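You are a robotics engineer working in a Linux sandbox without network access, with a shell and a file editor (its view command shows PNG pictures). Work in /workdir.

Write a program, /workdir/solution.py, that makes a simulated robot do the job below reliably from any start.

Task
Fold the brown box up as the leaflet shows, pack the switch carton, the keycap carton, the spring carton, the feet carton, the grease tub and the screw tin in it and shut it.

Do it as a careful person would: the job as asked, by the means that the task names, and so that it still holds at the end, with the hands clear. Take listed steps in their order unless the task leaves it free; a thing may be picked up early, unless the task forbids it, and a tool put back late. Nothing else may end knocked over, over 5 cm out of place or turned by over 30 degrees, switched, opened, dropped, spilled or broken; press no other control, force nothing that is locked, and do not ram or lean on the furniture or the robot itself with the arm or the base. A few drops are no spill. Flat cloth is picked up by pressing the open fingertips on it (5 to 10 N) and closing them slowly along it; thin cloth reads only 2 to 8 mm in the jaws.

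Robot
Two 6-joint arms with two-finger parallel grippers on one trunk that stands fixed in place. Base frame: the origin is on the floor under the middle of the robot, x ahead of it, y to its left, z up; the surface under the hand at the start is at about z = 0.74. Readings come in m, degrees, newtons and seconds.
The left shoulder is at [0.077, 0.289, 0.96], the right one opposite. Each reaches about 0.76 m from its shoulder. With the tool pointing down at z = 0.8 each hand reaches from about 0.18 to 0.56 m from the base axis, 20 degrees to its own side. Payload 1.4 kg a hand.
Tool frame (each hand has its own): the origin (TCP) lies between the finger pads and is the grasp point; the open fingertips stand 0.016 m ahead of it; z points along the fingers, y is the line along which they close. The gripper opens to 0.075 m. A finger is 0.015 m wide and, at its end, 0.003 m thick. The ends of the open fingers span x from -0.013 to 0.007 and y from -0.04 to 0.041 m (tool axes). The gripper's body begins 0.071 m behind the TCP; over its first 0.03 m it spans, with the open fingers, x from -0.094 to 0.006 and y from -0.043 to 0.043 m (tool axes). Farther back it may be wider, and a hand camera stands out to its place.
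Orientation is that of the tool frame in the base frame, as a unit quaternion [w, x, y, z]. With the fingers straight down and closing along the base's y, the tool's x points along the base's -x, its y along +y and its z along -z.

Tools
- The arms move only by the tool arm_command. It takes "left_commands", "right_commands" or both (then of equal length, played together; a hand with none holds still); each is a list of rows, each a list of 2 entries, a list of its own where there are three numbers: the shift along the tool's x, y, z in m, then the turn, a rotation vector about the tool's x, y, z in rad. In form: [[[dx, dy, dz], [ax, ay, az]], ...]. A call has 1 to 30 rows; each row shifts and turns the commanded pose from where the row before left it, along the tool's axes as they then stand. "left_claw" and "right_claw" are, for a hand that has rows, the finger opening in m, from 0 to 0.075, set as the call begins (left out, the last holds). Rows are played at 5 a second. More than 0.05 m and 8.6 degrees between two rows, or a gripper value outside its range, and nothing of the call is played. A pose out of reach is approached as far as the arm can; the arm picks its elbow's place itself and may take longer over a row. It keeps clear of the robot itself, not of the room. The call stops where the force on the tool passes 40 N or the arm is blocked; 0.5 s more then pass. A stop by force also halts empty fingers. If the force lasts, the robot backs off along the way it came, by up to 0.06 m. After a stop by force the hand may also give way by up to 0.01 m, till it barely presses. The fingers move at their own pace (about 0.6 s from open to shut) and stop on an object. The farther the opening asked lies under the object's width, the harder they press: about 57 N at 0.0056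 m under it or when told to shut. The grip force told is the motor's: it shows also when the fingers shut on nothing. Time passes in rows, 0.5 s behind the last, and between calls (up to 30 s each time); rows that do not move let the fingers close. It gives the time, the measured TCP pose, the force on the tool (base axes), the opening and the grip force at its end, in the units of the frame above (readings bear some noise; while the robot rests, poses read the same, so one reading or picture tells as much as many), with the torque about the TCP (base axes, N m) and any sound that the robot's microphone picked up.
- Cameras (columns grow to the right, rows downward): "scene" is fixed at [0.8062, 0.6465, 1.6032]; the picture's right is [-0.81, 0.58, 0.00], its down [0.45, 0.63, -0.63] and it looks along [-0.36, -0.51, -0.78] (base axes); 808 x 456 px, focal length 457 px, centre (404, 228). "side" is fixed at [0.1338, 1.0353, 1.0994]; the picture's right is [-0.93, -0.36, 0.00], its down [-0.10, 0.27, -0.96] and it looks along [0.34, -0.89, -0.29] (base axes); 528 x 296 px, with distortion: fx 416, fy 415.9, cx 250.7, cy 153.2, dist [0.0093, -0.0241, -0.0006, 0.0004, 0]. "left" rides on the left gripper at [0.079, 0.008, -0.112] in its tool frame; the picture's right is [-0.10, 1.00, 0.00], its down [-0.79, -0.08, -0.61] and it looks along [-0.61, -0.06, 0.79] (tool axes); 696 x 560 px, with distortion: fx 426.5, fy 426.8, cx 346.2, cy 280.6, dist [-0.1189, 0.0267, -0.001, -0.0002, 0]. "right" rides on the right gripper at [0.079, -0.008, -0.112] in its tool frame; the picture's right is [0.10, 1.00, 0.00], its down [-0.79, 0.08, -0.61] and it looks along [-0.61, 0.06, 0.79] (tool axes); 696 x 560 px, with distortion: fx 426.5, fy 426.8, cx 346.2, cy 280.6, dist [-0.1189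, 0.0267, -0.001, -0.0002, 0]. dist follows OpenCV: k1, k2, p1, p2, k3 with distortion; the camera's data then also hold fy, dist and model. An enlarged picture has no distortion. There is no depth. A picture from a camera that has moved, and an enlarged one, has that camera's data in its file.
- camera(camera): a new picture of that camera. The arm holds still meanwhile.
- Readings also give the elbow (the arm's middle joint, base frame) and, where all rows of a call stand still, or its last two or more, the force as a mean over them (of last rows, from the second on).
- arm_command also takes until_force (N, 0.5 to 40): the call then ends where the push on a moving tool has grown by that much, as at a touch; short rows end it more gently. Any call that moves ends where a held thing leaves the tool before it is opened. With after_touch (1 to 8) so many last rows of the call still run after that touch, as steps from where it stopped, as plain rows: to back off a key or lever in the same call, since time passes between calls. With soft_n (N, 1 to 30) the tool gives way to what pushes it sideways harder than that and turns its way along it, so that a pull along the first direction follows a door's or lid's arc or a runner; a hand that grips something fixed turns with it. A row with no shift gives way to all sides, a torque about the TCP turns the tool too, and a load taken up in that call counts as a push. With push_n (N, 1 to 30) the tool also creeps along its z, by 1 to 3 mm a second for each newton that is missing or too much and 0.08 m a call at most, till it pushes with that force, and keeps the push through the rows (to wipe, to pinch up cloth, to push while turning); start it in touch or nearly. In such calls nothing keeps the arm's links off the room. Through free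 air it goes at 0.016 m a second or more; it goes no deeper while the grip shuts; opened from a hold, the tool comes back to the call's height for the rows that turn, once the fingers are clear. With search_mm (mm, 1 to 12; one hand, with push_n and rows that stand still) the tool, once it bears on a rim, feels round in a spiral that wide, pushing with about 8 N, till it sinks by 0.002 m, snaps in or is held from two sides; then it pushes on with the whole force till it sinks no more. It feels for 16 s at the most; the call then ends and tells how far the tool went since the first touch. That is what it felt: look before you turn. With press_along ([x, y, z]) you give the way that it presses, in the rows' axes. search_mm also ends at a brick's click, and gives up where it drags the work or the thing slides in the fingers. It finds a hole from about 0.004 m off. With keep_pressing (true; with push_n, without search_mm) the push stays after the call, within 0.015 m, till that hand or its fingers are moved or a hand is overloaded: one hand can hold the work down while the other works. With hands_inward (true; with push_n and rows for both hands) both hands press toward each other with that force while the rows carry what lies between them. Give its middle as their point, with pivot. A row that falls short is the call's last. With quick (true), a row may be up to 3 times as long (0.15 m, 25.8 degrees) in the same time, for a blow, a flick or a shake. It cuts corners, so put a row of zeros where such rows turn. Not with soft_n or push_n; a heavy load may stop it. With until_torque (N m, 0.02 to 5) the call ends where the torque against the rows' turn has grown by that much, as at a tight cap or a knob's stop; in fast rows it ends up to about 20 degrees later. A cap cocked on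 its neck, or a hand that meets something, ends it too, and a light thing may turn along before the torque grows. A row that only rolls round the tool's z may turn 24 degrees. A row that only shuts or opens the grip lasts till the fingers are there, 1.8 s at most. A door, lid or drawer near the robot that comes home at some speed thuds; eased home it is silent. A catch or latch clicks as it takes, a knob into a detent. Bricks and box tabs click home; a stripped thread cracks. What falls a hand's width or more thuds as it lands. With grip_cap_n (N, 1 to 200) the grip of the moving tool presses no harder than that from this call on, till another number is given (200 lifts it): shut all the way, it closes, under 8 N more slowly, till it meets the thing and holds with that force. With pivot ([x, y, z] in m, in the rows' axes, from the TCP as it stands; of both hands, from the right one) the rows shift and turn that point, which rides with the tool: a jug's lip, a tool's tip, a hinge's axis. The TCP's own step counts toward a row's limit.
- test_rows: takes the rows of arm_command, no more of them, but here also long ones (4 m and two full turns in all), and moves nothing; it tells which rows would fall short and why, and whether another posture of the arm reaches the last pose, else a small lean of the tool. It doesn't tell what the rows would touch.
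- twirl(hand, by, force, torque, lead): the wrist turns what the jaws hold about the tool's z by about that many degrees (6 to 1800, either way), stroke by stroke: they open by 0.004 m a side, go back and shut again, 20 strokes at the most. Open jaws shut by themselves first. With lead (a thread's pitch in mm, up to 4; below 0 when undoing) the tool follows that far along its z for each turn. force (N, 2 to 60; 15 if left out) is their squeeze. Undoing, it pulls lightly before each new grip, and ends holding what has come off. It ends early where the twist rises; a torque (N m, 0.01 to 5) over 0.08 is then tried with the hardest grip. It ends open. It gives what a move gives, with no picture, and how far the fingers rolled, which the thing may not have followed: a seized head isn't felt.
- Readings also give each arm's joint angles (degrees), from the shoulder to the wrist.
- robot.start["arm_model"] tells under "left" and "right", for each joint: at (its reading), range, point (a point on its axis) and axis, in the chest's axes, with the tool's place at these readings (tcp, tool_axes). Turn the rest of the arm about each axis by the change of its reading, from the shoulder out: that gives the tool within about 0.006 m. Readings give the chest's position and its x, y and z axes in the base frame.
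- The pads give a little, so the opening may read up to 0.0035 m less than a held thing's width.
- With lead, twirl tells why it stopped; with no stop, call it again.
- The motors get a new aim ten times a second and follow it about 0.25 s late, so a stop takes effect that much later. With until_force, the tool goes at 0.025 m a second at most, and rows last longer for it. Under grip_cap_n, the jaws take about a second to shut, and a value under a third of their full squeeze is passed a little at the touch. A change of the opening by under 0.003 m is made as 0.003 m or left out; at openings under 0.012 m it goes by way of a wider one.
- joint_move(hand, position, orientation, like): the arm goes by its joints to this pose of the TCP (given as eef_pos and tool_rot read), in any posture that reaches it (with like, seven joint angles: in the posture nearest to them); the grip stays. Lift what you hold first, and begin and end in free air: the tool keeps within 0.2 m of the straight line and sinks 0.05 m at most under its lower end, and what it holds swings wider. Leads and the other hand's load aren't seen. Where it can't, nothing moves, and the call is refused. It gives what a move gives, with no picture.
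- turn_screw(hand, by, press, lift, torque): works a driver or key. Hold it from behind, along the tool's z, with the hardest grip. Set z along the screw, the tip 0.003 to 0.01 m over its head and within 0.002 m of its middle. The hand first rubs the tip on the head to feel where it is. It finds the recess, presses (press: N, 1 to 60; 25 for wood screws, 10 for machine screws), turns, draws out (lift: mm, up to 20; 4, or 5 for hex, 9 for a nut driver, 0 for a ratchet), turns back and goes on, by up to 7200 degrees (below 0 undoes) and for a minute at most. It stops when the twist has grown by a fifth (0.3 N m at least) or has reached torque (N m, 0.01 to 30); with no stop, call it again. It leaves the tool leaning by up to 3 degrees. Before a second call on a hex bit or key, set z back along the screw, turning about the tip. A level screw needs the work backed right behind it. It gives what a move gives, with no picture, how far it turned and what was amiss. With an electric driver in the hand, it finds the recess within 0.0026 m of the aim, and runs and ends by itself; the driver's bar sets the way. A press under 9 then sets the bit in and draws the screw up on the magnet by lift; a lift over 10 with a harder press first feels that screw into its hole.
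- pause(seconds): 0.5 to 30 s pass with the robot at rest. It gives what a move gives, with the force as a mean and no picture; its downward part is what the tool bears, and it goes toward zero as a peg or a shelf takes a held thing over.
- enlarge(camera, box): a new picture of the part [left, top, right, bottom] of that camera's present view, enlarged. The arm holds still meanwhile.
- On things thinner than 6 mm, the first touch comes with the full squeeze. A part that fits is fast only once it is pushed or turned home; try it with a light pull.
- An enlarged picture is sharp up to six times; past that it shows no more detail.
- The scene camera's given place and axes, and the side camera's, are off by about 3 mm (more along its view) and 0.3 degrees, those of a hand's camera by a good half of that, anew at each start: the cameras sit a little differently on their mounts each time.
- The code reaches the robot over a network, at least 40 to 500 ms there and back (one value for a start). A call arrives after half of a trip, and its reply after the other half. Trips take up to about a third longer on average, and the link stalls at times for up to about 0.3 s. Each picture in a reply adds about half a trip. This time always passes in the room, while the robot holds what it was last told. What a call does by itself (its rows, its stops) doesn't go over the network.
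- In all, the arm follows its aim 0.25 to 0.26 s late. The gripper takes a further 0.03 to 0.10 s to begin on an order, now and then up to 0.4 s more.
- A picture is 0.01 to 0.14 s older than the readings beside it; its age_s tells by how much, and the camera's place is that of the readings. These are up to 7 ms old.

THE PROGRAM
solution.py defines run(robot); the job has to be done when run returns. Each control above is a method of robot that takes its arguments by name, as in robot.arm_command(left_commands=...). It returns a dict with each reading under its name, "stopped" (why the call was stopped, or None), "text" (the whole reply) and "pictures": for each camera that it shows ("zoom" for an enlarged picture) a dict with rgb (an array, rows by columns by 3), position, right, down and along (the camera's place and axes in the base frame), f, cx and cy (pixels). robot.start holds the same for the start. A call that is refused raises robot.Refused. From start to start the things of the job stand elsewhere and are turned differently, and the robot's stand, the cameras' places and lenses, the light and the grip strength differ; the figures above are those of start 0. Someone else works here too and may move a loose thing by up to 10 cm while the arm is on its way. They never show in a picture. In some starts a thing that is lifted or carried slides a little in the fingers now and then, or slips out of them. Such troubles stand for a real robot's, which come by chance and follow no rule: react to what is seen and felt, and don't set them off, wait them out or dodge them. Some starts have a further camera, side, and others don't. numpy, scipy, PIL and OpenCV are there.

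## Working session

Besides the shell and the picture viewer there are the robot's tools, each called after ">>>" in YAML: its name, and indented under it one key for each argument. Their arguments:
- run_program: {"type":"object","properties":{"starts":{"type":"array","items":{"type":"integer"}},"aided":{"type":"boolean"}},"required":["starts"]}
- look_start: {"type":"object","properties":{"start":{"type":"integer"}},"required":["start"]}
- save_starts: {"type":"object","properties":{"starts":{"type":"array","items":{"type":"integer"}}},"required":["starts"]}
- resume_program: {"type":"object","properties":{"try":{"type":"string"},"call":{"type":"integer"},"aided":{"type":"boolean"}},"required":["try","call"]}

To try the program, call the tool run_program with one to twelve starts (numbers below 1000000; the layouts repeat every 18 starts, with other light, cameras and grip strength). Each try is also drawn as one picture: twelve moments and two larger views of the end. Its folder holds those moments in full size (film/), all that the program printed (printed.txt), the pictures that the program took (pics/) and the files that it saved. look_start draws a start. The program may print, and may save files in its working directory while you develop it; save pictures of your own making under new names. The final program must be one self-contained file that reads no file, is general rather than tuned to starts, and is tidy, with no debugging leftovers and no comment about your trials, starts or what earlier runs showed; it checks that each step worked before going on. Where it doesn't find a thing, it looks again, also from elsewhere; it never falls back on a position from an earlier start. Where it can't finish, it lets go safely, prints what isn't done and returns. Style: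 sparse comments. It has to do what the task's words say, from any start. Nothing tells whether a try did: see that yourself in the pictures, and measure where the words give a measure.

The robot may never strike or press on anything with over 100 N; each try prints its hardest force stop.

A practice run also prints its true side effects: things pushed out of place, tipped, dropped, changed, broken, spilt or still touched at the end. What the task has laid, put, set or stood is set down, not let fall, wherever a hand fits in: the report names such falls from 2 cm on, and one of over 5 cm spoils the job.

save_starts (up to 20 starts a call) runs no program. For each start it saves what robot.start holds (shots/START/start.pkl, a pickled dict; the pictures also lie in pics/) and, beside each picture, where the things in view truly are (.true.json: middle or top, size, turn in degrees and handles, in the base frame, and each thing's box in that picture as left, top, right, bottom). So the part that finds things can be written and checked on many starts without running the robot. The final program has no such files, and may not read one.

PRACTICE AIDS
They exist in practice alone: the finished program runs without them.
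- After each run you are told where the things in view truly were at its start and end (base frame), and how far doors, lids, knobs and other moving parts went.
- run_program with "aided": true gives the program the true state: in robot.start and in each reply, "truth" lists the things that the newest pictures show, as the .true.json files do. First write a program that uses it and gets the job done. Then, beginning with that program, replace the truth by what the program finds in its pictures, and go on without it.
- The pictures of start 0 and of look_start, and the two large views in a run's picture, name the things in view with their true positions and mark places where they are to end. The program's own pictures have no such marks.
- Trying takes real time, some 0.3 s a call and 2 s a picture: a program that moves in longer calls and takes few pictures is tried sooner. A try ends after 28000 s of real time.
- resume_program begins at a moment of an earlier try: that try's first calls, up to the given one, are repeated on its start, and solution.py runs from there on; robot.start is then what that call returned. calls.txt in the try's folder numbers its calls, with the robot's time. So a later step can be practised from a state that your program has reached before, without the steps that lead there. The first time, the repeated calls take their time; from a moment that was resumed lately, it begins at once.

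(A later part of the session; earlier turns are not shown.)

```bash
cd /workdir && cat see.py
```

```text
# ---------------------------------------------------------------- the box

TABLE = 0.74
CARD = 0.003


def _blank():
    """Panels as name: (parent, hinge point, hinge axis, outline); flat, in mm.

    x runs from the near side to the far side, y from the front wall to the lid."""
    def mirrored(half):
        return half + [(-x, y) for x, y in reversed(half)]

    panels = {
        "base": (None, (0, 0), (1, 0), mirrored([(101.5, -81.5), (101.5, 81.5)])),
        "front": ("base", (0, -81.5), (-1, 0), mirrored([(102.5, -134.5), (102.5, -81.5)])),
        "rim": ("front", (0, -134.5), (-1, 0), mirrored([(98.7, -141.5), (98.7, -134.5)])),
        "inner": ("rim", (0, -141.5), (-1, 0), mirrored([(96, -192.7), (98.7, -141.5)])),
        "back": ("base", (0, 81.5), (1, 0), mirrored([(101.5, 81.5), (101.5, 134.5)])),
        "lid": ("back", (0, 134.5), (1, 0), mirrored([(97, 134.5), (97, 285)])),
        "tuck": ("lid", (0, 285), (1, 0), mirrored([(92, 285), (81, 331)])),
    }
    for name, s in (("near", -1), ("far", 1)):
        def side(points):
            return [(s * x, y) for x, y in points][::s]

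        ear = [(104.5, 78), (153, 78), (153, 119), (143, 138), (104.5, 138)]
        panels[name] = ("base", (s * 101.5, 0), (0, -s), side([(101.5, -78), (154.5, -78), (154.5, 78), (101.5, 78)]))
        panels[name + " front ear"] = (name, (0, -78), (-1, 0), side([(x, -y) for x, y in reversed(ear)]))
        panels[name + " back ear"] = (name, (0, 78), (1, 0), side(ear))
        panels[name + " wing"] = ("lid", (s * 97, 0), (0, -s), side(
            [(97, 141), (107, 143), (115, 149), (129, 167), (142.3, 191.5), (142.3, 263), (97, 281)]))
    return {name: (parent, np.r_[point, 0] / 1000, np.r_[axis, 0.0], np.c_[outline, np.zeros(len(outline))] / 1000)
            for name, (parent, point, axis, outline) in panels.items()}


PANELS = _blank()
NAMES = list(PANELS)
SLOTS = [np.array([(s * 0.0375, -0.0736, 0), (s * 0.074, -0.0736, 0), (s * 0.074, -0.078, 0), (s * 0.0375, -0.078, 0)])[::s]
         for s in (1, -1)]
PLACE = ("x", "y", "yaw", "z", "roll", "pitch")


class Box(dict):
    """Where the base lies (m, degrees) and how far each crease is folded (degrees)."""

    def __init__(self, *args, **values):
        super().__init__({key: 0.0 for key in PLACE + tuple(NAMES[1:])})
        self.update(*args, **values)

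    def but(self, *args, **values):
        other = Box(self)
        other.update(*args, **values)
        return other

    @property
    def frame(self):
        R = Rot.from_euler("ZYX", [self["yaw"], self["pitch"], self["roll"]], degrees=True).as_matrix()
        return pose([self["x"], self["y"], TABLE + CARD / 2 + self["z"]], R)

    def panels(self):
        out = {"base": self.frame}
        for name in NAMES[1:]:
            parent, point, axis, _ = PANELS[name]
            out[name] = out[parent] @ turn_about(point, axis, math.radians(self[name]))
        return out


def _free_edges(step=0.006):
    """Samples of the cut edges: panel index, point, direction (the card lies to its left)."""
    index, points, directions = [], [], []
    loops = [(i, PANELS[name][3]) for i, name in enumerate(NAMES)] + [(0, slot) for slot in SLOTS]
    for k, (i, loop) in enumerate(loops):
        for a, b in zip(loop, np.roll(loop, -1, 0)):
            length = np.linalg.norm(b - a)
            d = (b - a) / length
            n = int(length / step)
            for p in a + np.outer((np.arange(n) + 0.5) / max(n, 1), b - a):
                beyond = p + 0.0005 * np.cross(d, EZ)
                if k < len(NAMES) and any(_within(PANELS[m][3], beyond[None])[0] for m in NAMES):
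                    continue
                index.append(i), points.append(p), directions.append(d)
    return np.array(index), np.array(points), np.array(directions)


def _within(outline, points, margin=0.0):
    edge = np.roll(outline, -1, 0) - outline
    normal = np.c_[-edge[:, 1], edge[:, 0]] / np.linalg.norm(edge, axis=1)[:, None]
    return (points[:, :2] @ normal.T - (outline[:, :2] * normal).sum(1) > margin).all(1)


EDGE_PANEL, EDGE_POINT, EDGE_ALONG = _free_edges()


# ---------------------------------------------------------------- pictures

class View:
    """A picture with its camera; T is the camera's frame (right, down, along)."""

    def __init__(self, picture, T=None):
        self.rgb = picture["rgb"]
        axes = np.column_stack([picture[k] for k in ("right", "down", "along")])
        self.told = pose(picture["position"], Rot.from_matrix(axes).as_matrix())
        self.T = self.told if T is None else T
        self.f = np.array([picture["f"], picture.get("fy", picture["f"])])
        self.centre = np.array([picture["cx"], picture["cy"]]) - 0.5
        self.dist = picture.get("dist")
        self.size = np.array(self.rgb.shape[1::-1])
        self.light = cv2.GaussianBlur(np.log(self.rgb.astype(np.float32) + 12), (0, 0), 0.7)
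        self.hidden = np.zeros(self.rgb.shape[:2], np.uint8)

    def pixels(self, points, T=None):
        T = self.T if T is None else T
        d = (np.asarray(points, float) - T[:3, 3]) @ T[:3, :3]
        z = np.maximum(d[..., 2], 1e-3)
        x, y = d[..., 0] / z, d[..., 1] / z
        if self.dist is not None:
            k1, k2, p1, p2, k3 = self.dist
            r2 = np.minimum(x * x + y * y, 2.0)
            s = 1 + r2 * (k1 + r2 * (k2 + r2 * k3))
            x, y = x * s + 2 * p1 * x * y + p2 * (r2 + 2 * x * x), y * s + p1 * (r2 + 2 * y * y) + 2 * p2 * x * y
        return np.stack([x, y], -1) * self.f + self.centre

    def sample(self, image, uv):
        uv = np.asarray(uv, np.float32)
        grid = uv.reshape(len(uv), -1, 2)
        out = cv2.remap(image, grid, None, cv2.INTER_LINEAR, borderMode=cv2.BORDER_REPLICATE)
        return out.reshape(uv.shape[:-1] + image.shape[2:])

    def shows(self, uv, margin=3):
        inside = ((uv > margin) & (uv < self.size - 1 - margin)).all(-1)
        ij = np.clip(np.nan_to_num(uv), 0, self.size - 1).astype(int)
        return inside & (self.hidden[ij[..., 1], ij[..., 0]] == 0)

    def hide(self, solids):
        for corners in solids:
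            depth = (corners - self.T[:3, 3]) @ self.T[:3, 2]
            if depth.min() > 0.015:
                uv = np.clip(self.pixels(corners), -3000, 3000).astype(np.int32)
                cv2.fillConvexPoly(self.hidden, cv2.convexHull(uv), 1)


def block(x, y, z):
    return np.array([(a, b, c) for a in x for b in y for c in z], float)


def hand_solids(opening, grow=0.0):
    """Convex parts of a hand, in its tool frame."""
    g, half = grow, opening / 2
    parts = [block((-0.094 - g, 0.008 + g), (-0.048 - g, 0.048 + g), (-0.1, -0.064 + g)),
             block((-0.076 - g, -0.012 + g), (-0.032 - g, 0.032 + g), (-0.21, -0.1))]
    for s in (-1, 1):
        tip, waist, root = (block((x - g, 0.007 + g), (s * (half - g), s * (half + thick + g)), (z,)) for x, thick, z in (
            (-0.009, 0.003, 0.016 + g), (-0.032, 0.008, -0.012), (-0.072, 0.026, -0.052)))
        heel = block((-0.094 - g, 0.007 + g), (s * (half - g), s * (half + 0.03 + g)), (-0.05, -0.075))
        parts += [np.r_[tip, waist], np.r_[waist, root], heel]
    return parts


# ---------------------------------------------------------------- fitting the box to pictures

def edge_points(box):
    """The cut edges' middle line, direction and face normal in the room."""
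    frames = np.array([T for T in map(box.panels().get, NAMES)])[EDGE_PANEL]
    R = frames[:, :3, :3]
    return (np.einsum("nij,nj->ni", R, EDGE_POINT) + frames[:, :3, 3],
            np.einsum("nij,nj->ni", R, EDGE_ALONG), R[:, :, 2])


def unblocked(box, eye, points, own):
    """Whether no other panel stands between the eye and each point."""
    clear = np.ones(len(points), bool)
    frames = box.panels()
    for i, name in enumerate(NAMES):
        T = inv(frames[name])
        e, p = apply(T, eye), apply(T, points)
        with np.errstate(divide="ignore", invalid="ignore"):
            t = (e[2] - np.sign(e[2]) * CARD / 2) / (e[2] - p[:, 2])
        behind = (t > 0) & (t < 1) & (np.abs(p[:, 2] - np.sign(e[2]) * CARD / 2) > 0.0008) & (own != i)
        clear &= ~(behind & _within(PANELS[name][3], e + np.nan_to_num(t)[:, None] * (p - e), -0.0015))
    return clear


def seen_edges(view, box, T, panels=None):
    """The edges of the faces turned to the camera: index, side of the card, pixel, normal out of the face."""
    points, along, normal = edge_points(box)
    ray = T[:3, 3] - points
    facing = (ray * normal).sum(1) / np.linalg.norm(ray, axis=1)
    side = np.sign(facing)
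    points = points + normal * side[:, None] * CARD / 2
    uv = view.pixels(points, T)
    tangent = view.pixels(points + 0.001 * along, T) - uv
    length = np.linalg.norm(tangent, axis=1)
    out = np.c_[-tangent[:, 1], tangent[:, 0]] * (side / np.maximum(length, 1e-6))[:, None]
    depth = -ray @ T[:3, 2]
    ok = (np.abs(facing) > 0.12) & (depth > 0.03) & (length * depth > 0.00025 * view.f[0]) & view.shows(uv)
    if panels is not None:
        ok &= np.isin(EDGE_PANEL, [NAMES.index(name) for name in panels])
    ok[ok] = unblocked(box, T[:3, 3], points[ok], EDGE_PANEL[ok])
    return np.flatnonzero(ok), side[ok], uv[ok], out[ok]


def profiles(view, uv, out, reach):
    """Step in log brightness across each edge, at offsets -reach..reach pixels along its normal."""
    steps = np.arange(-reach - 1, reach + 1.01, 0.5)
    tangent = np.c_[-out[:, 1], out[:, 0]]
    grid = uv[:, None, None] + steps[None, :, None, None] * out[:, None, None] \
        + np.array([-2.0, 0, 2.0])[None, None, :, None] * tangent[:, None, None]
    light = view.sample(view.light, grid).mean(2)
    return steps[2:-2], light[:, :-4] - light[:, 4:]


def nudge(T, d, about):
    """T moved by d[:3] and turned by the rotation vector d[3:] round a point."""
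    R = Rot.from_rotvec(d[3:]).as_matrix()
    return pose(about + d[:3] - R @ about, R) @ T


def adjust(views, model, count, reaches, panels=None):
    """Fits count unknowns of spread 1 so that the box's edges meet those in the pictures.

    model(x) gives the box and each view's camera frame. Returns x and, per view and
    panel, how many edge samples were found and how many were in sight."""
    x = np.zeros(count)
    for reach in reaches:
        box, cameras = model(x)
        matches = []
        for view, T in zip(views, cameras):
            index, side, uv, out = seen_edges(view, box, T, panels)
            shift, weight = find_steps(view, uv, out, reach, lambda step: np.maximum(step, -0.6 * step))
            matches.append((index, side, uv + shift[:, None] * out, out, weight))

        def misses(x):
            box, cameras = model(x)
            points, _, normal = edge_points(box)
            return np.concatenate([
                ((view.pixels(points[index] + normal[index] * side[:, None] * CARD / 2, T) - uv) * out).sum(1)
                for view, T, (index, side, uv, out, _) in zip(views, cameras, matches)])

        x = robust_step(misses, x, np.concatenate([m[4] for m in matches]), reach)
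    miss = np.split(np.abs(misses(x)), np.cumsum([len(m[0]) for m in matches])[:-1])
    report = np.array([[np.bincount(EDGE_PANEL[m[0]], w, len(NAMES)) for w in ((d < 1.3) * m[4], None)]
                       for m, d in zip(matches, miss)])
    for view, T in zip(views, model(x)[1]):
        view.T = T
    return x, report


def find_steps(view, uv, out, reach, strength_of):
    """How far along out the best brightness step lies from each pixel, and how clear it is."""
    if len(uv) == 0:
        return np.zeros(0), np.zeros(0)
    offsets, step = profiles(view, uv, out, reach)
    strength = strength_of(step.mean(2))
    best = (np.minimum(strength, 0.25 + 0.2 * strength) * np.exp(-0.5 * (offsets / reach) ** 2)).argmax(1)
    best = np.clip(best, 1, len(offsets) - 2)
    a, b, c = (strength[np.arange(len(best)), best + k] for k in (-1, 0, 1))
    shift = offsets[best] + 0.5 * np.clip((a - c) / np.minimum(2 * (a - 2 * b + c), -1e-6), -1, 1)
    return shift, np.clip((b - 0.02) / 0.08, 0, 1) * (b >= 0.97 * np.maximum(a, c))


def robust_step(misses, x, weights, reach):
    miss = misses(x)
    J = np.column_stack([(misses(x + 1e-3 * e) - miss) / 1e-3 for e in np.eye(len(x))])
    dx = np.zeros(len(x))
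    for width in np.geomspace(reach, max(0.25 * reach, 0.6), 6):
        w = weights / (1 + ((miss + J @ dx) / width) ** 2) ** 2 / (1 + width) ** 2
        dx = -np.linalg.solve(J.T @ (w[:, None] * J) + np.eye(len(x)), J.T @ (w * miss) + x)
    return x + dx


def fit(views, box, free, loose, reaches=(8, 5, 3, 2, 2), panels=None):
    """Fits the box's values named in free (name: spread) and the cameras.

    loose gives for each view None or (spread in m, spread in degrees, the point it turns about)."""
    keys = list(free)
    movers = [i for i, spread in enumerate(loose) if spread is not None]
    scale = np.r_[[free[k] for k in keys],
                  [v for i in movers for v in [loose[i][0]] * 3 + [math.radians(loose[i][1])] * 3]]
    starts = [view.T for view in views]

    def model(x):
        v = x * scale
        cameras = list(starts)
        for n, i in enumerate(movers):
            cameras[i] = nudge(starts[i], v[len(keys) + 6 * n:][:6], loose[i][2])
        return box.but({k: box[k] + d for k, d in zip(keys, v)}), cameras

    x, report = adjust(views, model, len(scale), reaches, panels)
    return model(x)[0], report


def share(report, names=NAMES):
    """The share of these panels' edges in sight that were found."""
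    found, sought = report.reshape(-1, 2, len(NAMES))[:, :, [NAMES.index(n) for n in names]].sum((0, 2))
    return found / max(sought, 1)


def edge_maps(view, blur):
    """For 12 directions, how sharply the picture darkens that way."""
    grey = view.light.mean(2)
    gx, gy = (cv2.Sobel(grey, cv2.CV_32F, *d) / 4 for d in ((1, 0), (0, 1)))
    size = np.hypot(gx, gy) + 1e-6
    strong = np.clip((size - 0.03) / 0.12, 0, 1) * (view.hidden == 0)
    maps = []
    for a in np.radians(np.arange(0, 360, 30)):
        m = strong * np.clip(-(gx * math.cos(a) + gy * math.sin(a)) / size, 0, 1) ** 6
        k = 2 * int(blur) + 1
        maps.append(cv2.GaussianBlur(cv2.dilate(m.astype(np.float32), np.ones((k, k))), (0, 0), 0.5 + blur / 2))
    return np.array(maps)


def map_score(view, maps, uv, out):
    """Sum of the edge maps at pixels uv (..., n, 2) whose outward normals are out."""
    way = np.round(np.arctan2(out[..., 1], out[..., 0]) / math.radians(30)).astype(int) % 12
    ij = np.round(uv).astype(int)
    inside = ((ij >= 0) & (ij < view.size)).all(-1)
    ij = np.clip(ij, 0, view.size - 1)
    return (maps[way, ij[..., 1], ij[..., 0]] * inside).sum(-1)


def seek_camera(view, box, pixels=60, degrees=6):
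    """Turns the camera to where the box's edges best meet the picture's."""
    index, side, uv, out = seen_edges(view, box, view.T)
    if len(index) < 10:
        return
    points = edge_points(box)[0][index]
    maps = edge_maps(view, 3)
    step = 4 / view.f[0]
    pans = np.arange(-(pixels // 4), pixels // 4 + 1) * step
    best = (-1, None)
    for roll in np.radians(np.arange(-degrees, degrees + 0.1, 1.5)):
        def turned(a, b):
            return view.T @ pose([0, 0, 0], Rot.from_rotvec([a, b, roll]).as_matrix())
        base = view.pixels(points, turned(0, 0))
        da, db = ((view.pixels(points, turned(*d)) - base) / 0.02 for d in ((0.02, 0), (0, 0.02)))
        score = map_score(view, maps, base + pans[:, None, None, None] * da + pans[None, :, None, None] * db, out)
        i, j = np.unravel_index(score.argmax(), score.shape)
        if score[i, j] > best[0]:
            best = (score[i, j], turned(pans[i], pans[j]))
    view.T = best[1]


def seek_box(view, box, span=0.16, degrees=45):
    """The place near the given one at which the box's edges best meet the picture's."""
    for step, turn, blur in ((0.007, 2.0, 2), (0.002, 0.6, 0)):
        maps = edge_maps(view, blur)
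        shifts = np.arange(-span, span + 1e-6, step)
        shifts = np.array([(a, b, 0) for a in shifts for b in shifts])
        best = (-1, None)
        for yaw in box["yaw"] + np.arange(-degrees, degrees + 0.01, turn):
            turned = box.but(yaw=yaw)
            points, along, normal = edge_points(turned)
            side = np.sign(((view.T[:3, 3] - points) * normal).sum(1))
            points = points + normal * side[:, None] * CARD / 2
            keep = np.flatnonzero(unblocked(turned, view.T[:3, 3], points, EDGE_PANEL))[::2]
            points, along, side = points[keep], along[keep], side[keep]
            tangent = view.pixels(points + 0.001 * along) - view.pixels(points)
            out = np.c_[-tangent[:, 1], tangent[:, 0]] * side[:, None]
            score = map_score(view, maps, view.pixels(points + shifts[:, None]), out)
            if score.max() > best[0]:
                dx, dy, _ = shifts[score.argmax()]
                best = (score.max(), turned.but(x=box["x"] + dx, y=box["y"] + dy))
        box, span, degrees = best[1], 1.5 * step, 1.5 * turn
    return box


def finger_outline(opening):
    """Samples of the fingers' outline as a hand camera sees it: point, direction, outward side."""
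    points, along, sides = [], [], []
    outer = [(-50, 23), (-42, 19.8), (-32, 15.5), (-22, 11.4), (-14, 7.8), (-8, 6.4), (0, 5), (8, 3.6), (14, 2.5)]
    inner = [(14, -5.1), (8, -10.4), (0, -17.5), (-8, -23), (-16, -28.7), (-24, -33.5), (-32, -38.6)]
    half = opening * 500
    for s in (-1, 1):
        for line in ([(6.5, s * (half + t), z) for z, t in outer], [(x, s * half, z) for z, x in inner],
                     [(4, s * half, 14.3), (-4.1, s * half, 14.3)], [(6.5, s * (half + 2.2), 14.3), (6.5, s * (half + 0.8), 14.3)]):
            line = np.array(line) / 1000
            for a, b in zip(line[:-1], line[1:]):
                for u in (0.25, 0.75):
                    points.append(a + u * (b - a)), along.append(unit(b - a)), sides.append(s)
    return np.array(points), np.array(along), np.array(sides)


def fit_mount(views, mount, opening):
    """The hand camera's true frame in the tool's, from where its pictures show the open fingers."""
    points, along, sides = finger_outline(opening)

    def camera(x):
        return nudge(mount, np.r_[x[:3] * 0.0018, x[3:] * 0.002], mount[:3, 3])

    x = np.zeros(6)
    for reach in (14, 10, 6, 4, 2, 2):
        uv = views[0].pixels(points, camera(x))
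        tangent = views[0].pixels(points + 0.001 * along, camera(x)) - uv
        out = np.c_[-tangent[:, 1], tangent[:, 0]] * (sides / np.linalg.norm(tangent, axis=1))[:, None]
        found = [find_steps(view, uv, out, reach, lambda step: -step - 0.06) for view in views]

        def misses(x):
            moved = ((views[0].pixels(points, camera(x)) - uv) * out).sum(1)
            return np.concatenate([moved - shift for shift, _ in found])

        x = robust_step(misses, x, 4 * np.concatenate([weight for _, weight in found]) / len(views), 2 * reach)
    return camera(x)
```

```bash
cd /workdir && cat act.py
```

```text
# ---------------------------------------------------------------- the arms

STIFFNESS = np.array([80.0, 80, 80, 10, 10, 10])
OPEN = 0.075
TIP = np.array([0.0, 0.0, 0.0155])


def surface(solids, step=0.009):
    points = []
    for corners in solids:
        for a, b, c in corners[ConvexHull(corners).simplices]:
            n = math.ceil(max(map(np.linalg.norm, (a - b, b - c, c - a))) / step)
            points += [a + (i * (b - a) + j * (c - a)) / n for i in range(n + 1) for j in range(n + 1 - i)]
    points = np.array(points)
    return points[np.unique(np.round(points / step), axis=0, return_index=True)[1]]


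CAMERA = block((-0.02, 0.105), (-0.025, 0.025), (-0.145, -0.1))
BODY = surface(hand_solids(0)[:2] + [CAMERA], 0.012)
FINGER = surface(hand_solids(0)[5:], 0.006)
BONE = 0.038


class Trouble(Exception):
    """A step did not work."""


def between(A, B, u):
    turn = Rot.from_rotvec(u * rotvec(A[:3, :3].T @ B[:3, :3])).as_matrix()
    return pose(A[:3, 3] + u * (B[:3, 3] - A[:3, 3]), A[:3, :3] @ turn)


def line(A, B, step=0.03, degrees=7.0):
    """Poses from A (left out) to B, one a row."""
    angle = math.degrees(np.linalg.norm(rotvec(A[:3, :3].T @ B[:3, :3])))
    n = max(1, math.ceil(np.linalg.norm(B[:3, 3] - A[:3, 3]) / step), math.ceil(angle / degrees))
    return [between(A, B, (i + 1) / n) for i in range(n)]


def shifted(T, by):
    return pose(T[:3, 3] + by, T[:3, :3])


class Arm:
    """One arm: what it reads, what it was told, and how its true pose differs from both."""

    def __init__(self, name, start):
        self.name = name
        self.chain = Chain(start["arm_model"][name], pose(start["chest position"], np.array(start["chest axes"]).T))
        self.zero = np.zeros(6)
        self.fix = np.eye(4)
        self.claw = OPEN
        self.update(start)
        self.mount = inv(self.chain.forward(self.q)) @ View(start["pictures"][name]).told
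        self.restart()

    def update(self, reply):
        told = pose(reply[self.name + "_eef_pos"], from_quat(reply[self.name + "_tool_rot"]))
        self.q = self.chain.solve(told, np.radians(reply[self.name + "_joint angles"])[[0, 1, 3, 4, 5, 6]])
        self.opening = reply[self.name + "_opening"]
        self.force = np.array(reply[self.name + "_contact_force"])

    def restart(self, q=None):
        self.want = (self.q if q is None else q).copy()
        self.lead = np.zeros(6)
        self.push, self.contact = np.zeros(3), TIP
        self.told = self.chain.forward(self.want)

    def true(self, q):
        return self.fix @ self.chain.forward(q + self.zero)

    @property
    def now(self):
        return self.true(self.q)

    @property
    def goal(self):
        return self.true(self.want)

    def joints(self, T):
        return self.chain.guess(inv(self.fix) @ T) - self.zero

    def room(self, q):
        """Degrees left to the nearest joint limit."""
        low, high = self.chain.limits.T
        return math.degrees(min((q - low).min(), (high - q).min(), (q[2] + self.zero[2] - 0.5) / 2))

    def plan(self, path):
        out = []
        for T in path:
            q = self.joints(T)
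            if self.room(q) < 0.5:
                raise Trouble(f"the {self.name} hand can't reach {np.round(T[:3, 3], 3)}")
            out.append(self.chain.solve(inv(self.fix) @ T, q + self.zero) - self.zero)
        return out

    def lag(self):
        """How far each joint trails its aim; the shoulder's friction grows with the reach."""
        wrist = apply(self.chain.links(self.want)[3], self.chain.points[3])
        reach = np.linalg.norm((wrist - self.chain.points[0])[:2])
        return np.radians([0.22, np.interp(reach, [0.22, 0.48], [0.35, 1.05]), 0.5, 0.4, 0.38, 0.42])

    def aim(self):
        """The pose to command: the wanted joints, led by their lag and bent by the wanted push."""
        T, J = self.chain.jacobian(self.want + self.zero)
        torque = J.T @ np.r_[self.push, np.cross(T[:3, :3] @ self.contact, self.push)]
        return self.chain.forward(np.clip(self.want + self.lead + torque / STIFFNESS, *(self.chain.limits + [0.01, -0.01]).T))

    def aims(self, joints, pushes):
        out = []
        for q, push in zip(joints, pushes):
            lag = self.lag()
            self.lead = np.clip(self.lead + 2 * (q - self.want), -lag, lag)
            self.want, self.push = q, np.array(push, float)
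            out.append(self.aim())
        return out

    def bones(self, q):
        """The joints from the shoulder to the wrist."""
        links = self.chain.links(q + self.zero)
        joints = [apply(links[j], self.chain.points[j]) for j in range(1, 4)]
        return apply(self.fix, joints + [apply(links[5] @ self.chain.tool, self.chain.wrist)])

    def solids(self, grow=0.006):
        ball, joints = block(*[(-0.04, 0.04)] * 3), self.bones(self.q)
        return [apply(self.now, part) for part in hand_solids(self.opening, grow) + [CAMERA]] + [
            np.r_[a + ball, b + ball] for a, b in zip(joints[:-1], joints[1:])]

    def cloud(self, q, opening):
        """Points on the fingers, points on the rest of the hand, and points along the arm's bones."""
        T, joints = self.true(q), self.bones(q)
        fingers = np.r_[FINGER + EY * opening / 2, (FINGER + EY * opening / 2) * [1, -1, 1]]
        return apply(T, fingers), apply(T, BODY), np.linspace(joints[:-1], joints[1:], 10).reshape(-1, 3)

    def hull(self, q=None):
        fingers, body, bones = self.cloud(self.q if q is None else q, self.claw)
        return [(cKDTree(np.r_[fingers[::4], body]), 0.0), (cKDTree(bones), BONE)]


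class Rig:
    """Moves both arms by true poses and takes pictures."""

    def __init__(self, robot):
        self.robot = robot
        self.arms = {name: Arm(name, robot.start) for name in OTHER}
        self.left, self.right = self.arms["left"], self.arms["right"]
        self.fixed = {name: View(picture) for name, picture in robot.start["pictures"].items() if name not in OTHER}
        self.reply = None

    def call(self, control, **arguments):
        reply = getattr(self.robot, control)(**arguments)
        if "left_eef_pos" in reply:
            self.reply = reply
            for arm in self.arms.values():
                arm.update(reply)
        return reply

    def send(self, aims, claws, **options):
        """Plays commanded poses, a list for each moving arm."""
        rows = {arm: [] for arm in aims}
        for poses in zip(*aims.values()):
            n = max(len(line(arm.told, T, 0.048, 8.3)) for arm, T in zip(aims, poses))
            for arm, T in zip(aims, poses):
                for step in [between(arm.told, T, (i + 1) / n) for i in range(n)]:
                    d = inv(arm.told) @ step
                    rows[arm].append([d[:3, 3].tolist(), rotvec(d[:3, :3]).tolist()])
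                    arm.told = step
        for arm, claw in claws.items():
            arm.claw = claw
        for i in range(0, len(next(iter(rows.values()))), 30):
            arguments = {arm.name + "_commands": rows[arm][i:i + 30] for arm in rows}
            if i == 0:
                arguments.update({arm.name + "_claw": float(claw) for arm, claw in claws.items()})
            reply = self.call("arm_command", **arguments, **options)
            if reply["stopped"]:
                for arm in rows:
                    arm.restart()
                raise Trouble(f"a move was stopped: {reply['stopped']}")

    def play(self, paths, claws=None, pushes=None, **options):
        """Follows a list of true poses with each arm in paths, a pose a row.

        pushes gives an arm's force on the work: one to ramp to, or one for each row."""
        claws, pushes = claws or {}, pushes or {}
        plans = {arm: arm.plan(path) for arm, path in paths.items()}
        plans.update({arm: [arm.want] for arm in list(claws) + list(pushes) if arm not in plans})
        n = max(map(len, plans.values()))
        aims = {}
        for arm, plan in plans.items():
            push = np.array(pushes.get(arm, arm.push), float)
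            push = list(np.linspace(arm.push, push, len(plan) + 1)[1:] if push.ndim == 1 else push)
            aims[arm] = arm.aims(plan + plan[-1:] * (n - len(plan)), push + push[-1:] * (n - len(push)))
        self.send(aims, claws, **options)

    def move(self, arm, *goals, step=0.03, degrees=7.0, claw=None, push=None, **options):
        path = [arm.goal]
        for T in goals:
            path += line(path[-1], T, step, degrees)
        self.play({arm: path[1:]}, {} if claw is None else {arm: claw}, {} if push is None else {arm: push}, **options)

    def press(self, arm, push, rows=2):
        self.play({arm: [arm.goal] * rows}, pushes={arm: push})

    def grip(self, arm, claw, rows=3, **options):
        self.send({arm: [arm.told] * rows}, {arm: claw}, **options)

    def settle(self, arm, within=0.0008, tries=4):
        """In free air: works off what the joints' friction has left."""
        for _ in range(tries):
            if np.linalg.norm(apply(arm.now, arm.contact) - apply(arm.goal, arm.contact)) < within:
                break
            miss = arm.want - arm.q
            way = np.sign(miss) * (np.abs(miss) > 0.001)
            held = (arm.lead + miss) * way
            arm.lead = np.where(way == 0, arm.lead, way * np.maximum(held, 0.6 * arm.lag()))
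            self.send({arm: [arm.aim()] * 2}, {})

    def swing(self, arm, T):
        """By the joints, through free air; also tells the arm its aim afresh."""
        q = arm.plan([T])[0]
        aim = arm.chain.forward(q)
        self.call("joint_move", hand=arm.name, position=aim[:3, 3].tolist(), orientation=to_quat(aim[:3, :3]),
                  like=np.degrees(np.insert(q, 2, 0)).tolist())
        arm.restart(q)

    def picture(self, name, around=None, size=None):
        """A new view; of a fixed camera enlarged to size (m) round a point, if given."""
        if name in self.arms:
            arm = self.arms[name]
            view = View(self.call("camera", camera=name)["pictures"][name], arm.now @ arm.mount)
            view.q = arm.q
            view.hide([apply(arm.now, part) for part in hand_solids(arm.opening, 0.002)])
            view.hide(self.arms[OTHER[name]].solids())
            return view
        whole = self.fixed[name]
        if around is None:
            view = View(self.call("camera", camera=name)["pictures"][name], whole.T)
        else:
            half = 0.5 * size * whole.f[0] / np.linalg.norm(around - whole.T[:3, 3]) * whole.size / whole.size[1]
            half = np.minimum(half, whole.size / 2 - 1)
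            middle = np.clip(whole.pixels(around), half, whole.size - half)
            reply = self.call("enlarge", camera=name, box=[int(v) for v in np.r_[middle - half, middle + half]])
            view = View(reply["pictures"]["zoom"])
            view.T = whole.T @ inv(whole.told) @ view.told
        for arm in self.arms.values():
            view.hide(arm.solids())
        return view
```

```bash
cd /workdir && cat job.py fold.py dev.py devvis.py lib.py
```

```text
# ---------------------------------------------------------------- moving about

FAR = 0.64
KEEP, SAG, CREEP = 0.6, 2.0, 5.5


def leaning(degrees, toward, y):
    """Tool axes: fingers down but leaning so that they point toward a compass angle; y is the closing line's angle."""
    heading = rot(EZ, toward) @ EX
    return rot(np.cross(heading, EZ), degrees) @ frame(-EZ, rot(EZ, y) @ EX)


def at(point, R, tip=TIP):
    """The tool pose that puts its point tip at a point given in mm."""
    return pose(np.asarray(point, float) / 1000 - R @ tip, R)


def crease(box, name):
    """A crease's frame: x across the flat panel, y along the crease from its middle, z out of the parent's inner face."""
    parent, point, axis, outline = PANELS[name]
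    middle = point + axis * ((outline - point) @ axis).mean()
    return box.panels()[parent] @ pose(middle, np.column_stack([np.cross(EZ, axis), -axis, EZ]))


def width(name):
    _, point, axis, outline = PANELS[name]
    return 1000 * ((outline - point) @ np.cross(EZ, axis)).max()


def polar(r, degrees, along=0.0):
    return np.array([r * math.cos(math.radians(degrees)), along, r * math.sin(math.radians(degrees))])


def astride(degrees, lean, flip):
    """Tool axes in a crease's frame, with the fingers flat along a panel folded that far."""
    z, x = -polar(1, degrees), flip * EY
    return np.column_stack([x, np.cross(z, x), z]) @ turn_about(0 * EY, EY, math.radians(lean))[:3, :3]


def corner(lean, y=0.0):
    """The point of the fingertip that leads when the hand leans."""
    return TIP + [-0.005 * np.clip(lean / 10, -1, 1), y / 1000, 0]


def settled(rest, held, seconds):
    """Where a crease springs back to after being held folded."""
    return max(rest, rest + (KEEP * held - SAG - rest) * (1 - math.exp(-seconds / CREEP)))


def card_gap(box, points, names):
    least, frames = 1.0, box.panels()
    for name in names:
        outline = PANELS[name][3]
        p = apply(inv(frames[name]), points)
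        edge = np.roll(outline, -1, 0) - outline
        normal = np.c_[edge[:, 1], -edge[:, 0]] / np.linalg.norm(edge, axis=1)[:, None]
        beside = (p[:, :2] @ normal.T - (outline[:, :2] * normal).sum(1)).max(1)
        least = min(least, np.hypot(np.maximum(beside, 0), p[:, 2]).min() - CARD / 2)
    return least


class Worker:
    """Knows where the box is and keeps the arms clear of it, of the room and of each other."""

    def __init__(self, robot):
        self.rig = Rig(robot)
        self.left, self.right = self.rig.left, self.rig.right
        self.box = None
        self.stock = 0.04

    def gap(self, arm, q, opening, box=None, touched=(), other=None):
        """The least room round an arm, in m; the fingers may meet the touched panels and the table."""
        box = box or self.box
        fingers, body, bones = arm.cloud(q, opening)
        hand = np.r_[fingers, body]
        other = other or self.rig.arms[OTHER[arm.name]].hull()
        gaps = [body[:, 2].min() - TABLE, fingers[:, 2].min() - TABLE + (0.014 if touched else 0),
                bones[:, 2].min() - BONE - TABLE, FAR - hand[:, 0].max(),
                np.maximum(hand[:, 1] + 0.02, hand[:, 2] - TABLE - self.stock).min() if self.stock else 1.0,
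                card_gap(box, body, NAMES), card_gap(box, bones, NAMES) - BONE,
                card_gap(box, fingers, [name for name in NAMES if name not in touched])]
        for tree, radius in other:
            gaps += [tree.query(hand[::4])[0].min() - radius - 0.025, tree.query(bones)[0].min() - radius - BONE - 0.025]
        self.why = int(np.argmin(gaps))
        return min(gaps)

    def choose(self, options, touched, what):
        """The best of options (cost, arm, way, [(pose, opening, box), ...]) that is within reach and clear."""
        ranked = []
        for cost, arm, way, keys in options:
            room = 15.0
            for T, _, _ in keys:
                room = min(room, arm.room(arm.joints(T)))
                if room < 3:
                    break
            else:
                ranked.append((cost - 0.5 * room, len(ranked), arm, way, keys))
        best, hulls = (np.inf, None, None), {arm: self.rig.arms[OTHER[arm.name]].hull() for arm in (self.left, self.right)}
        for cost, _, arm, way, keys in sorted(ranked):
            if cost >= best[0]:
                break
            gap = 0.012
            for T, opening, box in keys:
                gap = min(gap, self.gap(arm, arm.joints(T), opening, box, touched, hulls[arm]))
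                if gap < 0.003:
                    break
            else:
                best = min(best, (cost + 1500 * (0.012 - gap), arm, way), key=lambda b: b[0])
        if best[1] is None:
            raise Trouble(f"no hand gets at {what}")
        log('choose', what, best[1].name, best[2], round(best[0], 1), 'of', len(ranked))
        return best[1:]

    def travel(self, arm, T, claw=None):
        """Through free air to a pose, over whatever is in the way."""
        opening = max(arm.claw, claw or 0)
        ends = [arm.want, arm.plan([T])[0]]
        other = self.rig.arms[OTHER[arm.name]].hull()
        needed = min([0.025] + [self.gap(arm, q, opening, other=other) - 0.003 for q in ends])

        def raised(T, height):
            inward = (arm.chain.points[0] - T[:3, 3]) * [1, 1, 0]
            lift = max(0.0, height - T[2, 3])
            return shifted(T, lift * EZ + unit(inward) * lift * np.interp(np.linalg.norm(inward), [0.42, 0.55], [0, 0.6]))

        def joined(A, B):
            a, b = arm.joints(A), arm.joints(B)
            n = max(1, math.ceil(np.abs((b - a) * [0.5, 0.5, 0.4, 0.25, 0.25, 0.22]).max() / 0.028))
            return [arm.true(a + (b - a) * (i + 1) / n) for i in range(n - 1)] + [B]

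        best = (-1.0, None)
        for height, by_home in itertools.product((0.0, 0.86, 0.9, 0.95, 1.0, 1.05), (False, True)):
            A, B = raised(arm.goal, height), raised(T, height)
            middle = joined(A, self.home(arm)) + joined(self.home(arm), B) if by_home else joined(A, B)
            path = line(arm.goal, A, 0.025) + middle + (line(B, T, 0.025) if height > T[2, 3] else [])
            joints = [arm.joints(P) for P in path]
            if min(map(arm.room, joints)) > 1 and np.abs(np.diff([arm.want] + joints, axis=0)).max() < 1:
                gap = min(self.gap(arm, q, opening, other=other) for q in joints)
                best = max(best, (gap - 0.002 * by_home, path), key=lambda b: b[0])
                if best[0] >= needed:
                    break
        if best[0] < min(needed, 0.005):
            raise Trouble(f"the {arm.name} hand has no free way to {np.round(T[:3, 3], 3)}")
        self.rig.play({arm: best[1]}, {} if claw is None else {arm: claw})

    def home(self, arm):
        return pose([0.27, 0.42, 0.96] if arm is self.left else [0.30, -0.22, 0.95], leaning(0, 0, 90))

    def pause(self, seconds):
        self.rig.call("pause", seconds=seconds)

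    # ------------------------------------------------------------ looking

    def survey(self):
        """Finds the blank, and by it how far the arms and cameras truly are from where they read."""
        rig = self.rig
        for arm in (self.right, self.left):
            rig.swing(arm, self.home(arm))
        scene = rig.picture("scene")
        self.box = seek_box(scene, Box(x=0.45, y=0.2))
        self.box = fit([scene], self.box, dict(x=0.01, y=0.01, yaw=2), [None], (4, 3, 2, 2))[0]
        centre = pose([self.box["x"], self.box["y"], TABLE])
        stations = {
            self.left: [((-30, 130, 130), 0, 0, 0), ((-60, -10, 70), 0, 0, 10), ((-90, -20, 70), 35, 200, 20),
                        ((-50, -60, 130), 10, 0, 90), ((-20, 30, 90), 35, -80, 45), ((-30, 30, 80), 45, 0, 90),
                        ((-40, 40, 110), 10, 0, 160), ((-30, 90, 90), 0, 0, 90)],
            self.right: [((-80, -200, 130), 0, 0, 140), ((-50, -150, 120), 10, 60, 130), ((-30, -90, 80), 20, 60, 180),
                         ((-20, -30, 100), 40, 60, 150), ((-40, -60, 80), 35, 60, 70), ((-60, -120, 110), 30, 60, 220)]}
        views = {}
        for arm, places in stations.items():
            views[arm] = []
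            for point, *angles in places:
                T = centre @ at(point, leaning(*angles))
                if arm.room(arm.joints(T)) > 3 and self.gap(arm, arm.joints(T), OPEN) > 0.035:
                    self.travel(arm, T, OPEN)
                    views[arm].append(rig.picture(arm.name))
            self.travel(arm, self.home(arm))
            arm.mount = fit_mount(views[arm], arm.mount, arm.opening)
            for view in list(views[arm]):
                view.T = arm.true(view.q) @ arm.mount
                seek_camera(view, self.box)
                report = fit([view], self.box, {}, [(0.015, 3, view.T[:3, 3] + 0.15 * view.T[:3, 2])], (12, 8, 5, 3, 2, 2))[1]
                log(arm.name, 'view', round(share(report), 2), report[0, 1].sum())
                if share(report) < 0.6 or report[0, 1].sum() < 40:
                    views[arm].remove(view)
        self.calibrate(views)

    def calibrate(self, views):
        """Finds the joints' zero errors and the blank's place that together explain the hand cameras' views."""
        box, B = self.box, self.box.frame
        spread = np.radians([1, 1.5, 2, 3, 2, 3])
        points = apply(inv(B), edge_points(box)[0] + EZ * CARD / 2)
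        seen = {view: seen_edges(view, box, view.T) for arm in views for view in views[arm]}

        def placed(x):
            return box.but(x=box["x"] + 0.005 * x[0], y=box["y"] + 0.005 * x[1], yaw=box["yaw"] + 0.4 * x[2])

        def misses(x):
            out, moved = [x], apply(placed(x).frame, points)
            for arm, zero in zip(views, x[3:].reshape(2, 6) * spread):
                for view in views[arm]:
                    index, _, uv, normal = seen[view]
                    miss = ((view.pixels(moved[index], arm.chain.forward(view.q + zero) @ arm.mount) - uv) * normal).sum(1)
                    out.append(miss * 1.5 / math.sqrt(len(miss)) * (1 + np.mean(miss ** 2) / 16) ** -0.3)
            return np.concatenate(out)

        result = least_squares(misses, np.zeros(15))
        log('calibration', result.x, 'px', np.array([np.linalg.norm(m) / 1.5 for m in np.split(result.fun[15:], np.cumsum([len(s[0]) for s in seen.values()])[:-1])]))
        self.box = placed(result.x)
        for arm, zero in zip(views, result.x[3:].reshape(2, 6) * spread):
            arm.zero = zero
        view = self.overview()
        view.T = self.box.frame @ inv(B) @ view.T
        report = fit([view], self.box, {}, [(0.004, 0.3, self.box.frame[:3, 3])])[1]
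        self.rig.fixed["scene"].T = view.T @ inv(view.told) @ self.rig.fixed["scene"].told
        log('scene', share(report))

    def overview(self):
        return self.rig.picture("scene", apply(self.box.frame, [0, 0.06, 0.02]), 0.48)

    def look(self, arm=None, **free):
        """Finds the box and the creases named in free anew; corrects the arm's idea of its pose, too."""
        views, loose = [self.overview()], [None]
        free = dict(x=0.006, y=0.006, yaw=2.0, **free)
        self.box, report = fit(views, self.box, free, loose, (20, 12, 8, 5, 3, 2))
        if arm:
            arm.fix = np.eye(4)
            views.append(self.rig.picture(arm.name))
            loose.append((0.002, 0.5, arm.now[:3, 3]))
            before = views[1].T
            self.box, report = fit(views, self.box, free, loose, (12, 8, 5, 3, 2, 2))
            arm.fix = views[1].T @ inv(before)
        check(self, views, report, free, arm)
        return report


# ---------------------------------------------------------------- folding

class Job(Worker):
    def hook(self, name):
        """One fingertip holds the card down by the crease while the other lifts the panel by its edge."""
        rig, rest = self.rig, self.box[name]
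        inside = 8.0
        span = polar(width(name), rest)[0] + inside
        wide = min(span + 8, 1000 * OPEN)
        level = 90 - math.degrees(3.9 / wide)

        def tool(way, opening, degrees, lift=0.0):
            along, lean, flip = way[:3]
            return crease(self.box, name) @ at((-inside, along, 1.5 + lift), astride(degrees, lean, flip), corner(lean, -flip * opening / 2))

        clear = polar(width(name), rest)[2] + 25
        turns = (28,) if rest < 9 else (50, 42, 35, 28)
        options = [(0.2 * abs(way[1]) + 0.02 * abs(way[0]) - 0.3 * way[3], arm, way,
                    [(tool(way, wide, level, clear), wide / 1000, self.box), (tool(way, wide, level), wide / 1000, self.box),
                     (tool(way, OPEN * 1000, 90 + way[3]), OPEN, self.box.but({name: rest + way[3]}))])
                   for arm in (self.left, self.right)
                   for way in itertools.product((0, -25, 25, -50, 50), (0, 10, -10, 20, -20, 30), (1, -1), turns)]
        arm, way = self.choose(options, (name, PANELS[name][0]), f"the {name} panel's edge")
        turn = way[3]
        arm.contact = corner(way[1], -way[2] * wide / 2)
        self.travel(arm, tool(way, wide, level, clear), wide / 1000)
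        self.look(arm, **{name: 3})
        rig.move(arm, tool(way, wide, level, 7), step=0.015)
        rig.settle(arm)
        rig.move(arm, tool(way, wide, level), step=0.003)
        rig.press(arm, -10 * EZ, 3)
        rig.play({arm: [tool(way, span, level)] * 6}, {arm: (span - 9) / 1000}, grip_cap_n=7)
        shut = 1000 * arm.opening
        arm.contact = corner(way[1], -way[2] * shut / 2)
        state(self, arm)
        rig.move(arm, tool(way, shut, 90 + turn), degrees=3)
        state(self, arm)
        self.pause(6)
        state(self, arm); snap(self, 'hooked')
        loose = min(shut + 16, 1000 * OPEN)
        rig.play({arm: [tool(way, loose, 90 + turn)] * 3}, {arm: loose / 1000}, grip_cap_n=200)
        rig.press(arm, 0 * EZ, 3)
        self.box[name] = settled(rest, rest + turn, 7)
        rig.move(arm, tool(way, loose, 90 + turn, 10), tool(way, loose, 90 + turn / 3, polar(width(name), self.box[name])[2] + 25), step=0.015)
        self.look(arm, **{name: 8})

    def pinch(self, name, to, places=(), reach=33):
        """Takes a raised panel by its faces. Returns the hand, its pose for any fold, and the fold that it can reach."""
        rig, rest = self.rig, self.box[name]

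        def tool(way, degrees, box=None, back=0.0, aside=0.0):
            along, lean, flip = way[:3]
            return crease(box or self.box, name) @ at(polar(reach + back, degrees, along) + polar(aside, degrees - 90), astride(degrees, lean, flip), corner(lean))

        def aside(way):
            return 0.5 * (reach + width(name)) * math.sin(math.radians(way[3] - rest))

        def opening(way):
            return 0.022 + 0.0004 * (way[3] - rest)

        last = places[-1] if places else self.box
        options = [(0.2 * abs(way[1]) + 0.02 * abs(way[0]) + 0.25 * (way[3] - rest) + 0.3 * (to - way[4]), arm, way,
                    [(tool(way, way[3], None, 45, aside(way)), opening(way), self.box), (tool(way, way[3], None, 0, aside(way)), opening(way), self.box)]
                    + [(tool(way, 90, box), 0.003, box.but({name: 90})) for box in places]
                    + [(tool(way, way[4], last), 0.003, last.but({name: way[4]}))])
                   for arm in (self.left, self.right)
                   for way in itertools.product((0, -40, 40), (0, 10, -10, 20, -20, 30), (1, -1), rest + np.array([5, 15, 25, 32]),
                                                [min(to, end) for end in ((150, 142, 134, 126) if to > 126 else (to,))])]
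        arm, way = self.choose(options, (name,), f"the {name} panel")
        arm.contact = corner(way[1])
        self.travel(arm, tool(way, way[3], None, 45, aside(way)), opening(way))
        self.look(arm, **{name: 3})
        rig.move(arm, tool(way, way[3], None, 0, aside(way)), step=0.012)
        snap(self, 'astride')
        rig.play({arm: line(arm.goal, tool(way, way[3]), aside(way) / 2000) + [tool(way, way[3])] * 3}, {arm: 0.0}, grip_cap_n=200)
        state(self, arm); snap(self, 'pinched')
        self.box[name] = way[3]
        return arm, way, tool


import pickle, os
LOG = open('log.txt', 'w')
def log(*a):
    print(*[x.round(2) if isinstance(x, np.ndarray) else round(x, 4) if isinstance(x, float) else x for x in a], file=LOG, flush=True)
_call = Rig.call
def _counted(self, control, **k):
    self.calls = getattr(self, 'calls', 0) + 1
    r = _call(self, control, **k)
    if 'truth' in r: self.truth = r['truth']
    if r.get('text'):
        for l in r['text'].split('\n'):
            if not l.startswith(('left_', 'right_', 'chest', 'clock', 'left joints', 'right joints', 'taken')) and 'times; it has' not in l: log('   TEXT', self.calls, l)
    return r
Rig.call = _counted
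def _plain(o):
    if isinstance(o, Box): return ('Box', dict(o))
    if isinstance(o, View): return ('View', {k: v for k, v in o.__dict__.items() if k not in ('light',)})
    return ('raw', o)
def save(job, name):
    d = dict(calls=job.rig.calls, start=job.start0,
             arms={n: {k: v for k, v in a.__dict__.items() if k != 'chain'} for n, a in job.rig.arms.items()},
             fixed={n: v.T for n, v in job.rig.fixed.items()},
             job={k: _plain(v) for k, v in job.__dict__.items() if k not in ('rig', 'left', 'right', 'start0')})
    pickle.dump(d, open(f'ck_{name}.pkl', 'wb')); log('CHECKPOINT', name, 'call', job.rig.calls)
def begin(robot):
    if not RESUME:
        job = Job(robot); job.start0 = {k: v for k, v in robot.start.items()}; job.rig.calls = 0
        return job
    d = pickle.load(open(f'/workdir/runs/{RESUME[0]}/ck_{RESUME[1]}.pkl', 'rb'))
    class Fake:
        start = d['start']
    job = Job(Fake); job.rig.robot = robot; job.start0 = d['start']; job.rig.calls = d['calls']
    for n, a in job.rig.arms.items(): a.__dict__.update(d['arms'][n])
    for n, T in d['fixed'].items(): job.rig.fixed[n].T = T
    for k, (kind, v) in d['job'].items(): setattr(job, k, Box(v) if kind == 'Box' else v)
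    return job
SHOTS = []
def snap(job, label, around=(0, 0, 30), size=0.25, cams=('scene',), truth=True):
    for c in cams:
        v = job.rig.picture(c, apply(job.box.frame, np.array(around) / 1000), size) if c not in OTHER else job.rig.picture(c)
        SHOTS.append((label, v.rgb))
    msg = ''
    if truth and getattr(job.rig, 'truth', None):
        try:
            tb = true_box(job.rig.truth); b = [t for t in job.rig.truth if t['name'] == 'brown box'][0]
            msg = f"x {tb['x']:.4f} y {tb['y']:.4f} yaw {tb['yaw']:.1f} z {b['centre'][2]} tilt {b.get('tilt')} " + ' '.join(f'{k}={tb[k]:.0f}' for k in tb.known if abs(tb[k]) > 0.5)
            job.tb = tb
        except Exception as e: msg = repr(e)
    log(f'[{len(SHOTS) - 1}]', label, '|', msg)
def state(job, arm):
    Bi = inv(job.box.frame)
    log('    ', arm.name, 'tip', (1000 * apply(Bi @ arm.now, arm.contact)).round(1), 'lag', (1000 * Bi[:3, :3] @ (apply(arm.now, arm.contact) - apply(arm.goal, arm.contact))).round(1), 'F', (Bi[:3, :3] @ arm.force).round(1), 'open', round(1000 * arm.opening, 1), 'grip', (job.rig.reply or {}).get(arm.name + '_grasp_force'), 'q', np.degrees(arm.q).round())
def finish(cols=3, width=540):
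    if SHOTS:
        ims = [cv2.resize(s[1], None, fx=width / s[1].shape[1], fy=width / s[1].shape[1], interpolation=cv2.INTER_AREA) if s[1].shape[1] / s[1].shape[0] > 1.5 else cv2.resize(s[1][:440], (int(width * 0.564 * 696 / 440), int(width * 0.564)), interpolation=cv2.INTER_AREA) for s in SHOTS]
        for k in range(0, len(ims), 12):
            tile(ims[k:k + 12], f'sheet{k // 12}.png', cols, 1.0, [f'{i} {s[0]}' for i, s in enumerate(SHOTS)][k:k + 12])
        for i, s in enumerate(SHOTS): Image.fromarray(s[1]).save(f'shot{i}.jpg', quality=90)
def run(robot):
    import traceback
    job = begin(robot)
    try:
        experiment(job)
    except Exception:
        log(traceback.format_exc()[-900:]); print('FAILED')
    finally:
        finish()
def check(job, views, report, free, arm):
    msg = ''
    if getattr(job.rig, 'truth', None):
        try:
            tb = true_box(job.rig.truth); b = job.box
            msg = f"err {1000*(b['x']-tb['x']):.1f} {1000*(b['y']-tb['y']):.1f} {b['yaw']-tb['yaw']:.1f} " + ' '.join(f"{k}={b[k]:.0f}/{tb[k]:.0f}" if k in tb.known else f"{k}={b[k]:.0f}/?" for k in NAMES[1:] if k in free or (k in tb.known and abs(b[k] - tb[k]) > 4))
        except Exception as e: msg = repr(e)
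    else: msg = ' '.join(f"{k}={job.box[k]:.3g}" for k in free)
    fx = (1000 * (apply(arm.fix, arm.now[:3, 3]) - arm.now[:3, 3])).round(1) if arm else ''
    log('look', job.rig.calls, ' '.join(f'{share(r):.2f}/{int(r[1].sum())}' for r in report), fx, msg)
    if KEEPVIEWS:
        pickle.dump(dict(views=[dict(rgb=cv2.imencode('.jpg', v.rgb, [1, 95])[1], T=v.T, f=v.f, centre=v.centre, dist=v.dist, hidden=cv2.imencode('.png', v.hidden)[1]) for v in views], box=dict(job.box), free=free, truth=getattr(job.rig, 'truth', None)), open(f'look{job.rig.calls}.pkl', 'wb'))
KEEPVIEWS = True
from PIL import Image, ImageDraw
def overlay(view,box,scale=1,name=None):
    im=cv2.resize(view.rgb,None,fx=scale,fy=scale,interpolation=cv2.INTER_CUBIC)
    idx,side,uv,out=seen_edges(view,box,view.T)
    for p in (uv+0.5)*scale-0.5: cv2.circle(im,(int(round(p[0]*16)),int(round(p[1]*16))),14,(0,255,255),-1,cv2.LINE_AA,4)
    h=cv2.resize(view.hidden,None,fx=scale,fy=scale,interpolation=cv2.INTER_NEAREST)
    cs,_=cv2.findContours(h,cv2.RETR_LIST,cv2.CHAIN_APPROX_SIMPLE); cv2.drawContours(im,cs,-1,(255,0,0),1)
    if name: Image.fromarray(im).save(name)
    return im
def tile(ims,out,cols=3,scale=1.0,labels=None):
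    w=int(max(i.shape[1] for i in ims)*scale); h=int(max(i.shape[0] for i in ims)*scale)
    M=Image.new('RGB',(w*cols,h*((len(ims)+cols-1)//cols)))
    for j,i in enumerate(ims):
        I=Image.fromarray(i).resize((int(i.shape[1]*scale),int(i.shape[0]*scale)),Image.LANCZOS)
        ImageDraw.Draw(I).text((3,3),str(labels[j] if labels else j),fill='yellow')
        M.paste(I,((j%cols)*w,(j//cols)*h))
    M.save(out)
def true_box(things):
    th={t['name']:t for t in things}
    b=th['brown box']; box=Box(x=b['centre'][0],y=b['centre'][1],yaw=b['yaw'])
    M={'left side':'near','right side':'far','left front ear':'near front ear','left back ear':'near back ear','right front ear':'far front ear','right back ear':'far back ear','front wall':'front','wall top':'rim','inner wall':'inner','back wall':'back','lid':'lid','left lid wing':'near wing','right lid wing':'far wing'}
    got={}
    for n,t in th.items():
        if 'now' in t:
            k=M.get(n[10:],'tuck'); box[k]=t['now']; got[k]=t
    def res(v):
        P=box.but(x=v[0],y=v[1],yaw=v[2]).panels()
        r=[np.array(b['centre'][:2])-v[:2],[(b['yaw']-v[2])*0.001]]
        for k,t in got.items():
            if k in('near','far','front','back'): 
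                r.append(apply(P[k],PANELS[k][1])[:2]-t['pivot'][:2]); r.append((np.array(t['axis'])[:2]-(P[k][:3,:3]@PANELS[k][2])[:2])*0.1)
            elif k in ('rim','inner') and 'front' in got and 'rim' in got: r.append(apply(P[k],PANELS[k][1])[:2]-t['pivot'][:2])
        return np.concatenate(r)
    v=least_squares(res,[box['x'],box['y'],box['yaw']],x_scale=[.001,.001,1]).x
    box.update(x=v[0],y=v[1],yaw=v[2]); box.known=list(got)
    return box
import pickle,glob,json,os
exec(''.join(open(f'/workdir/{n}.py').read() for n in ('kin','see','act','job','fold','devvis')))
def log(*a): print(*a)
```

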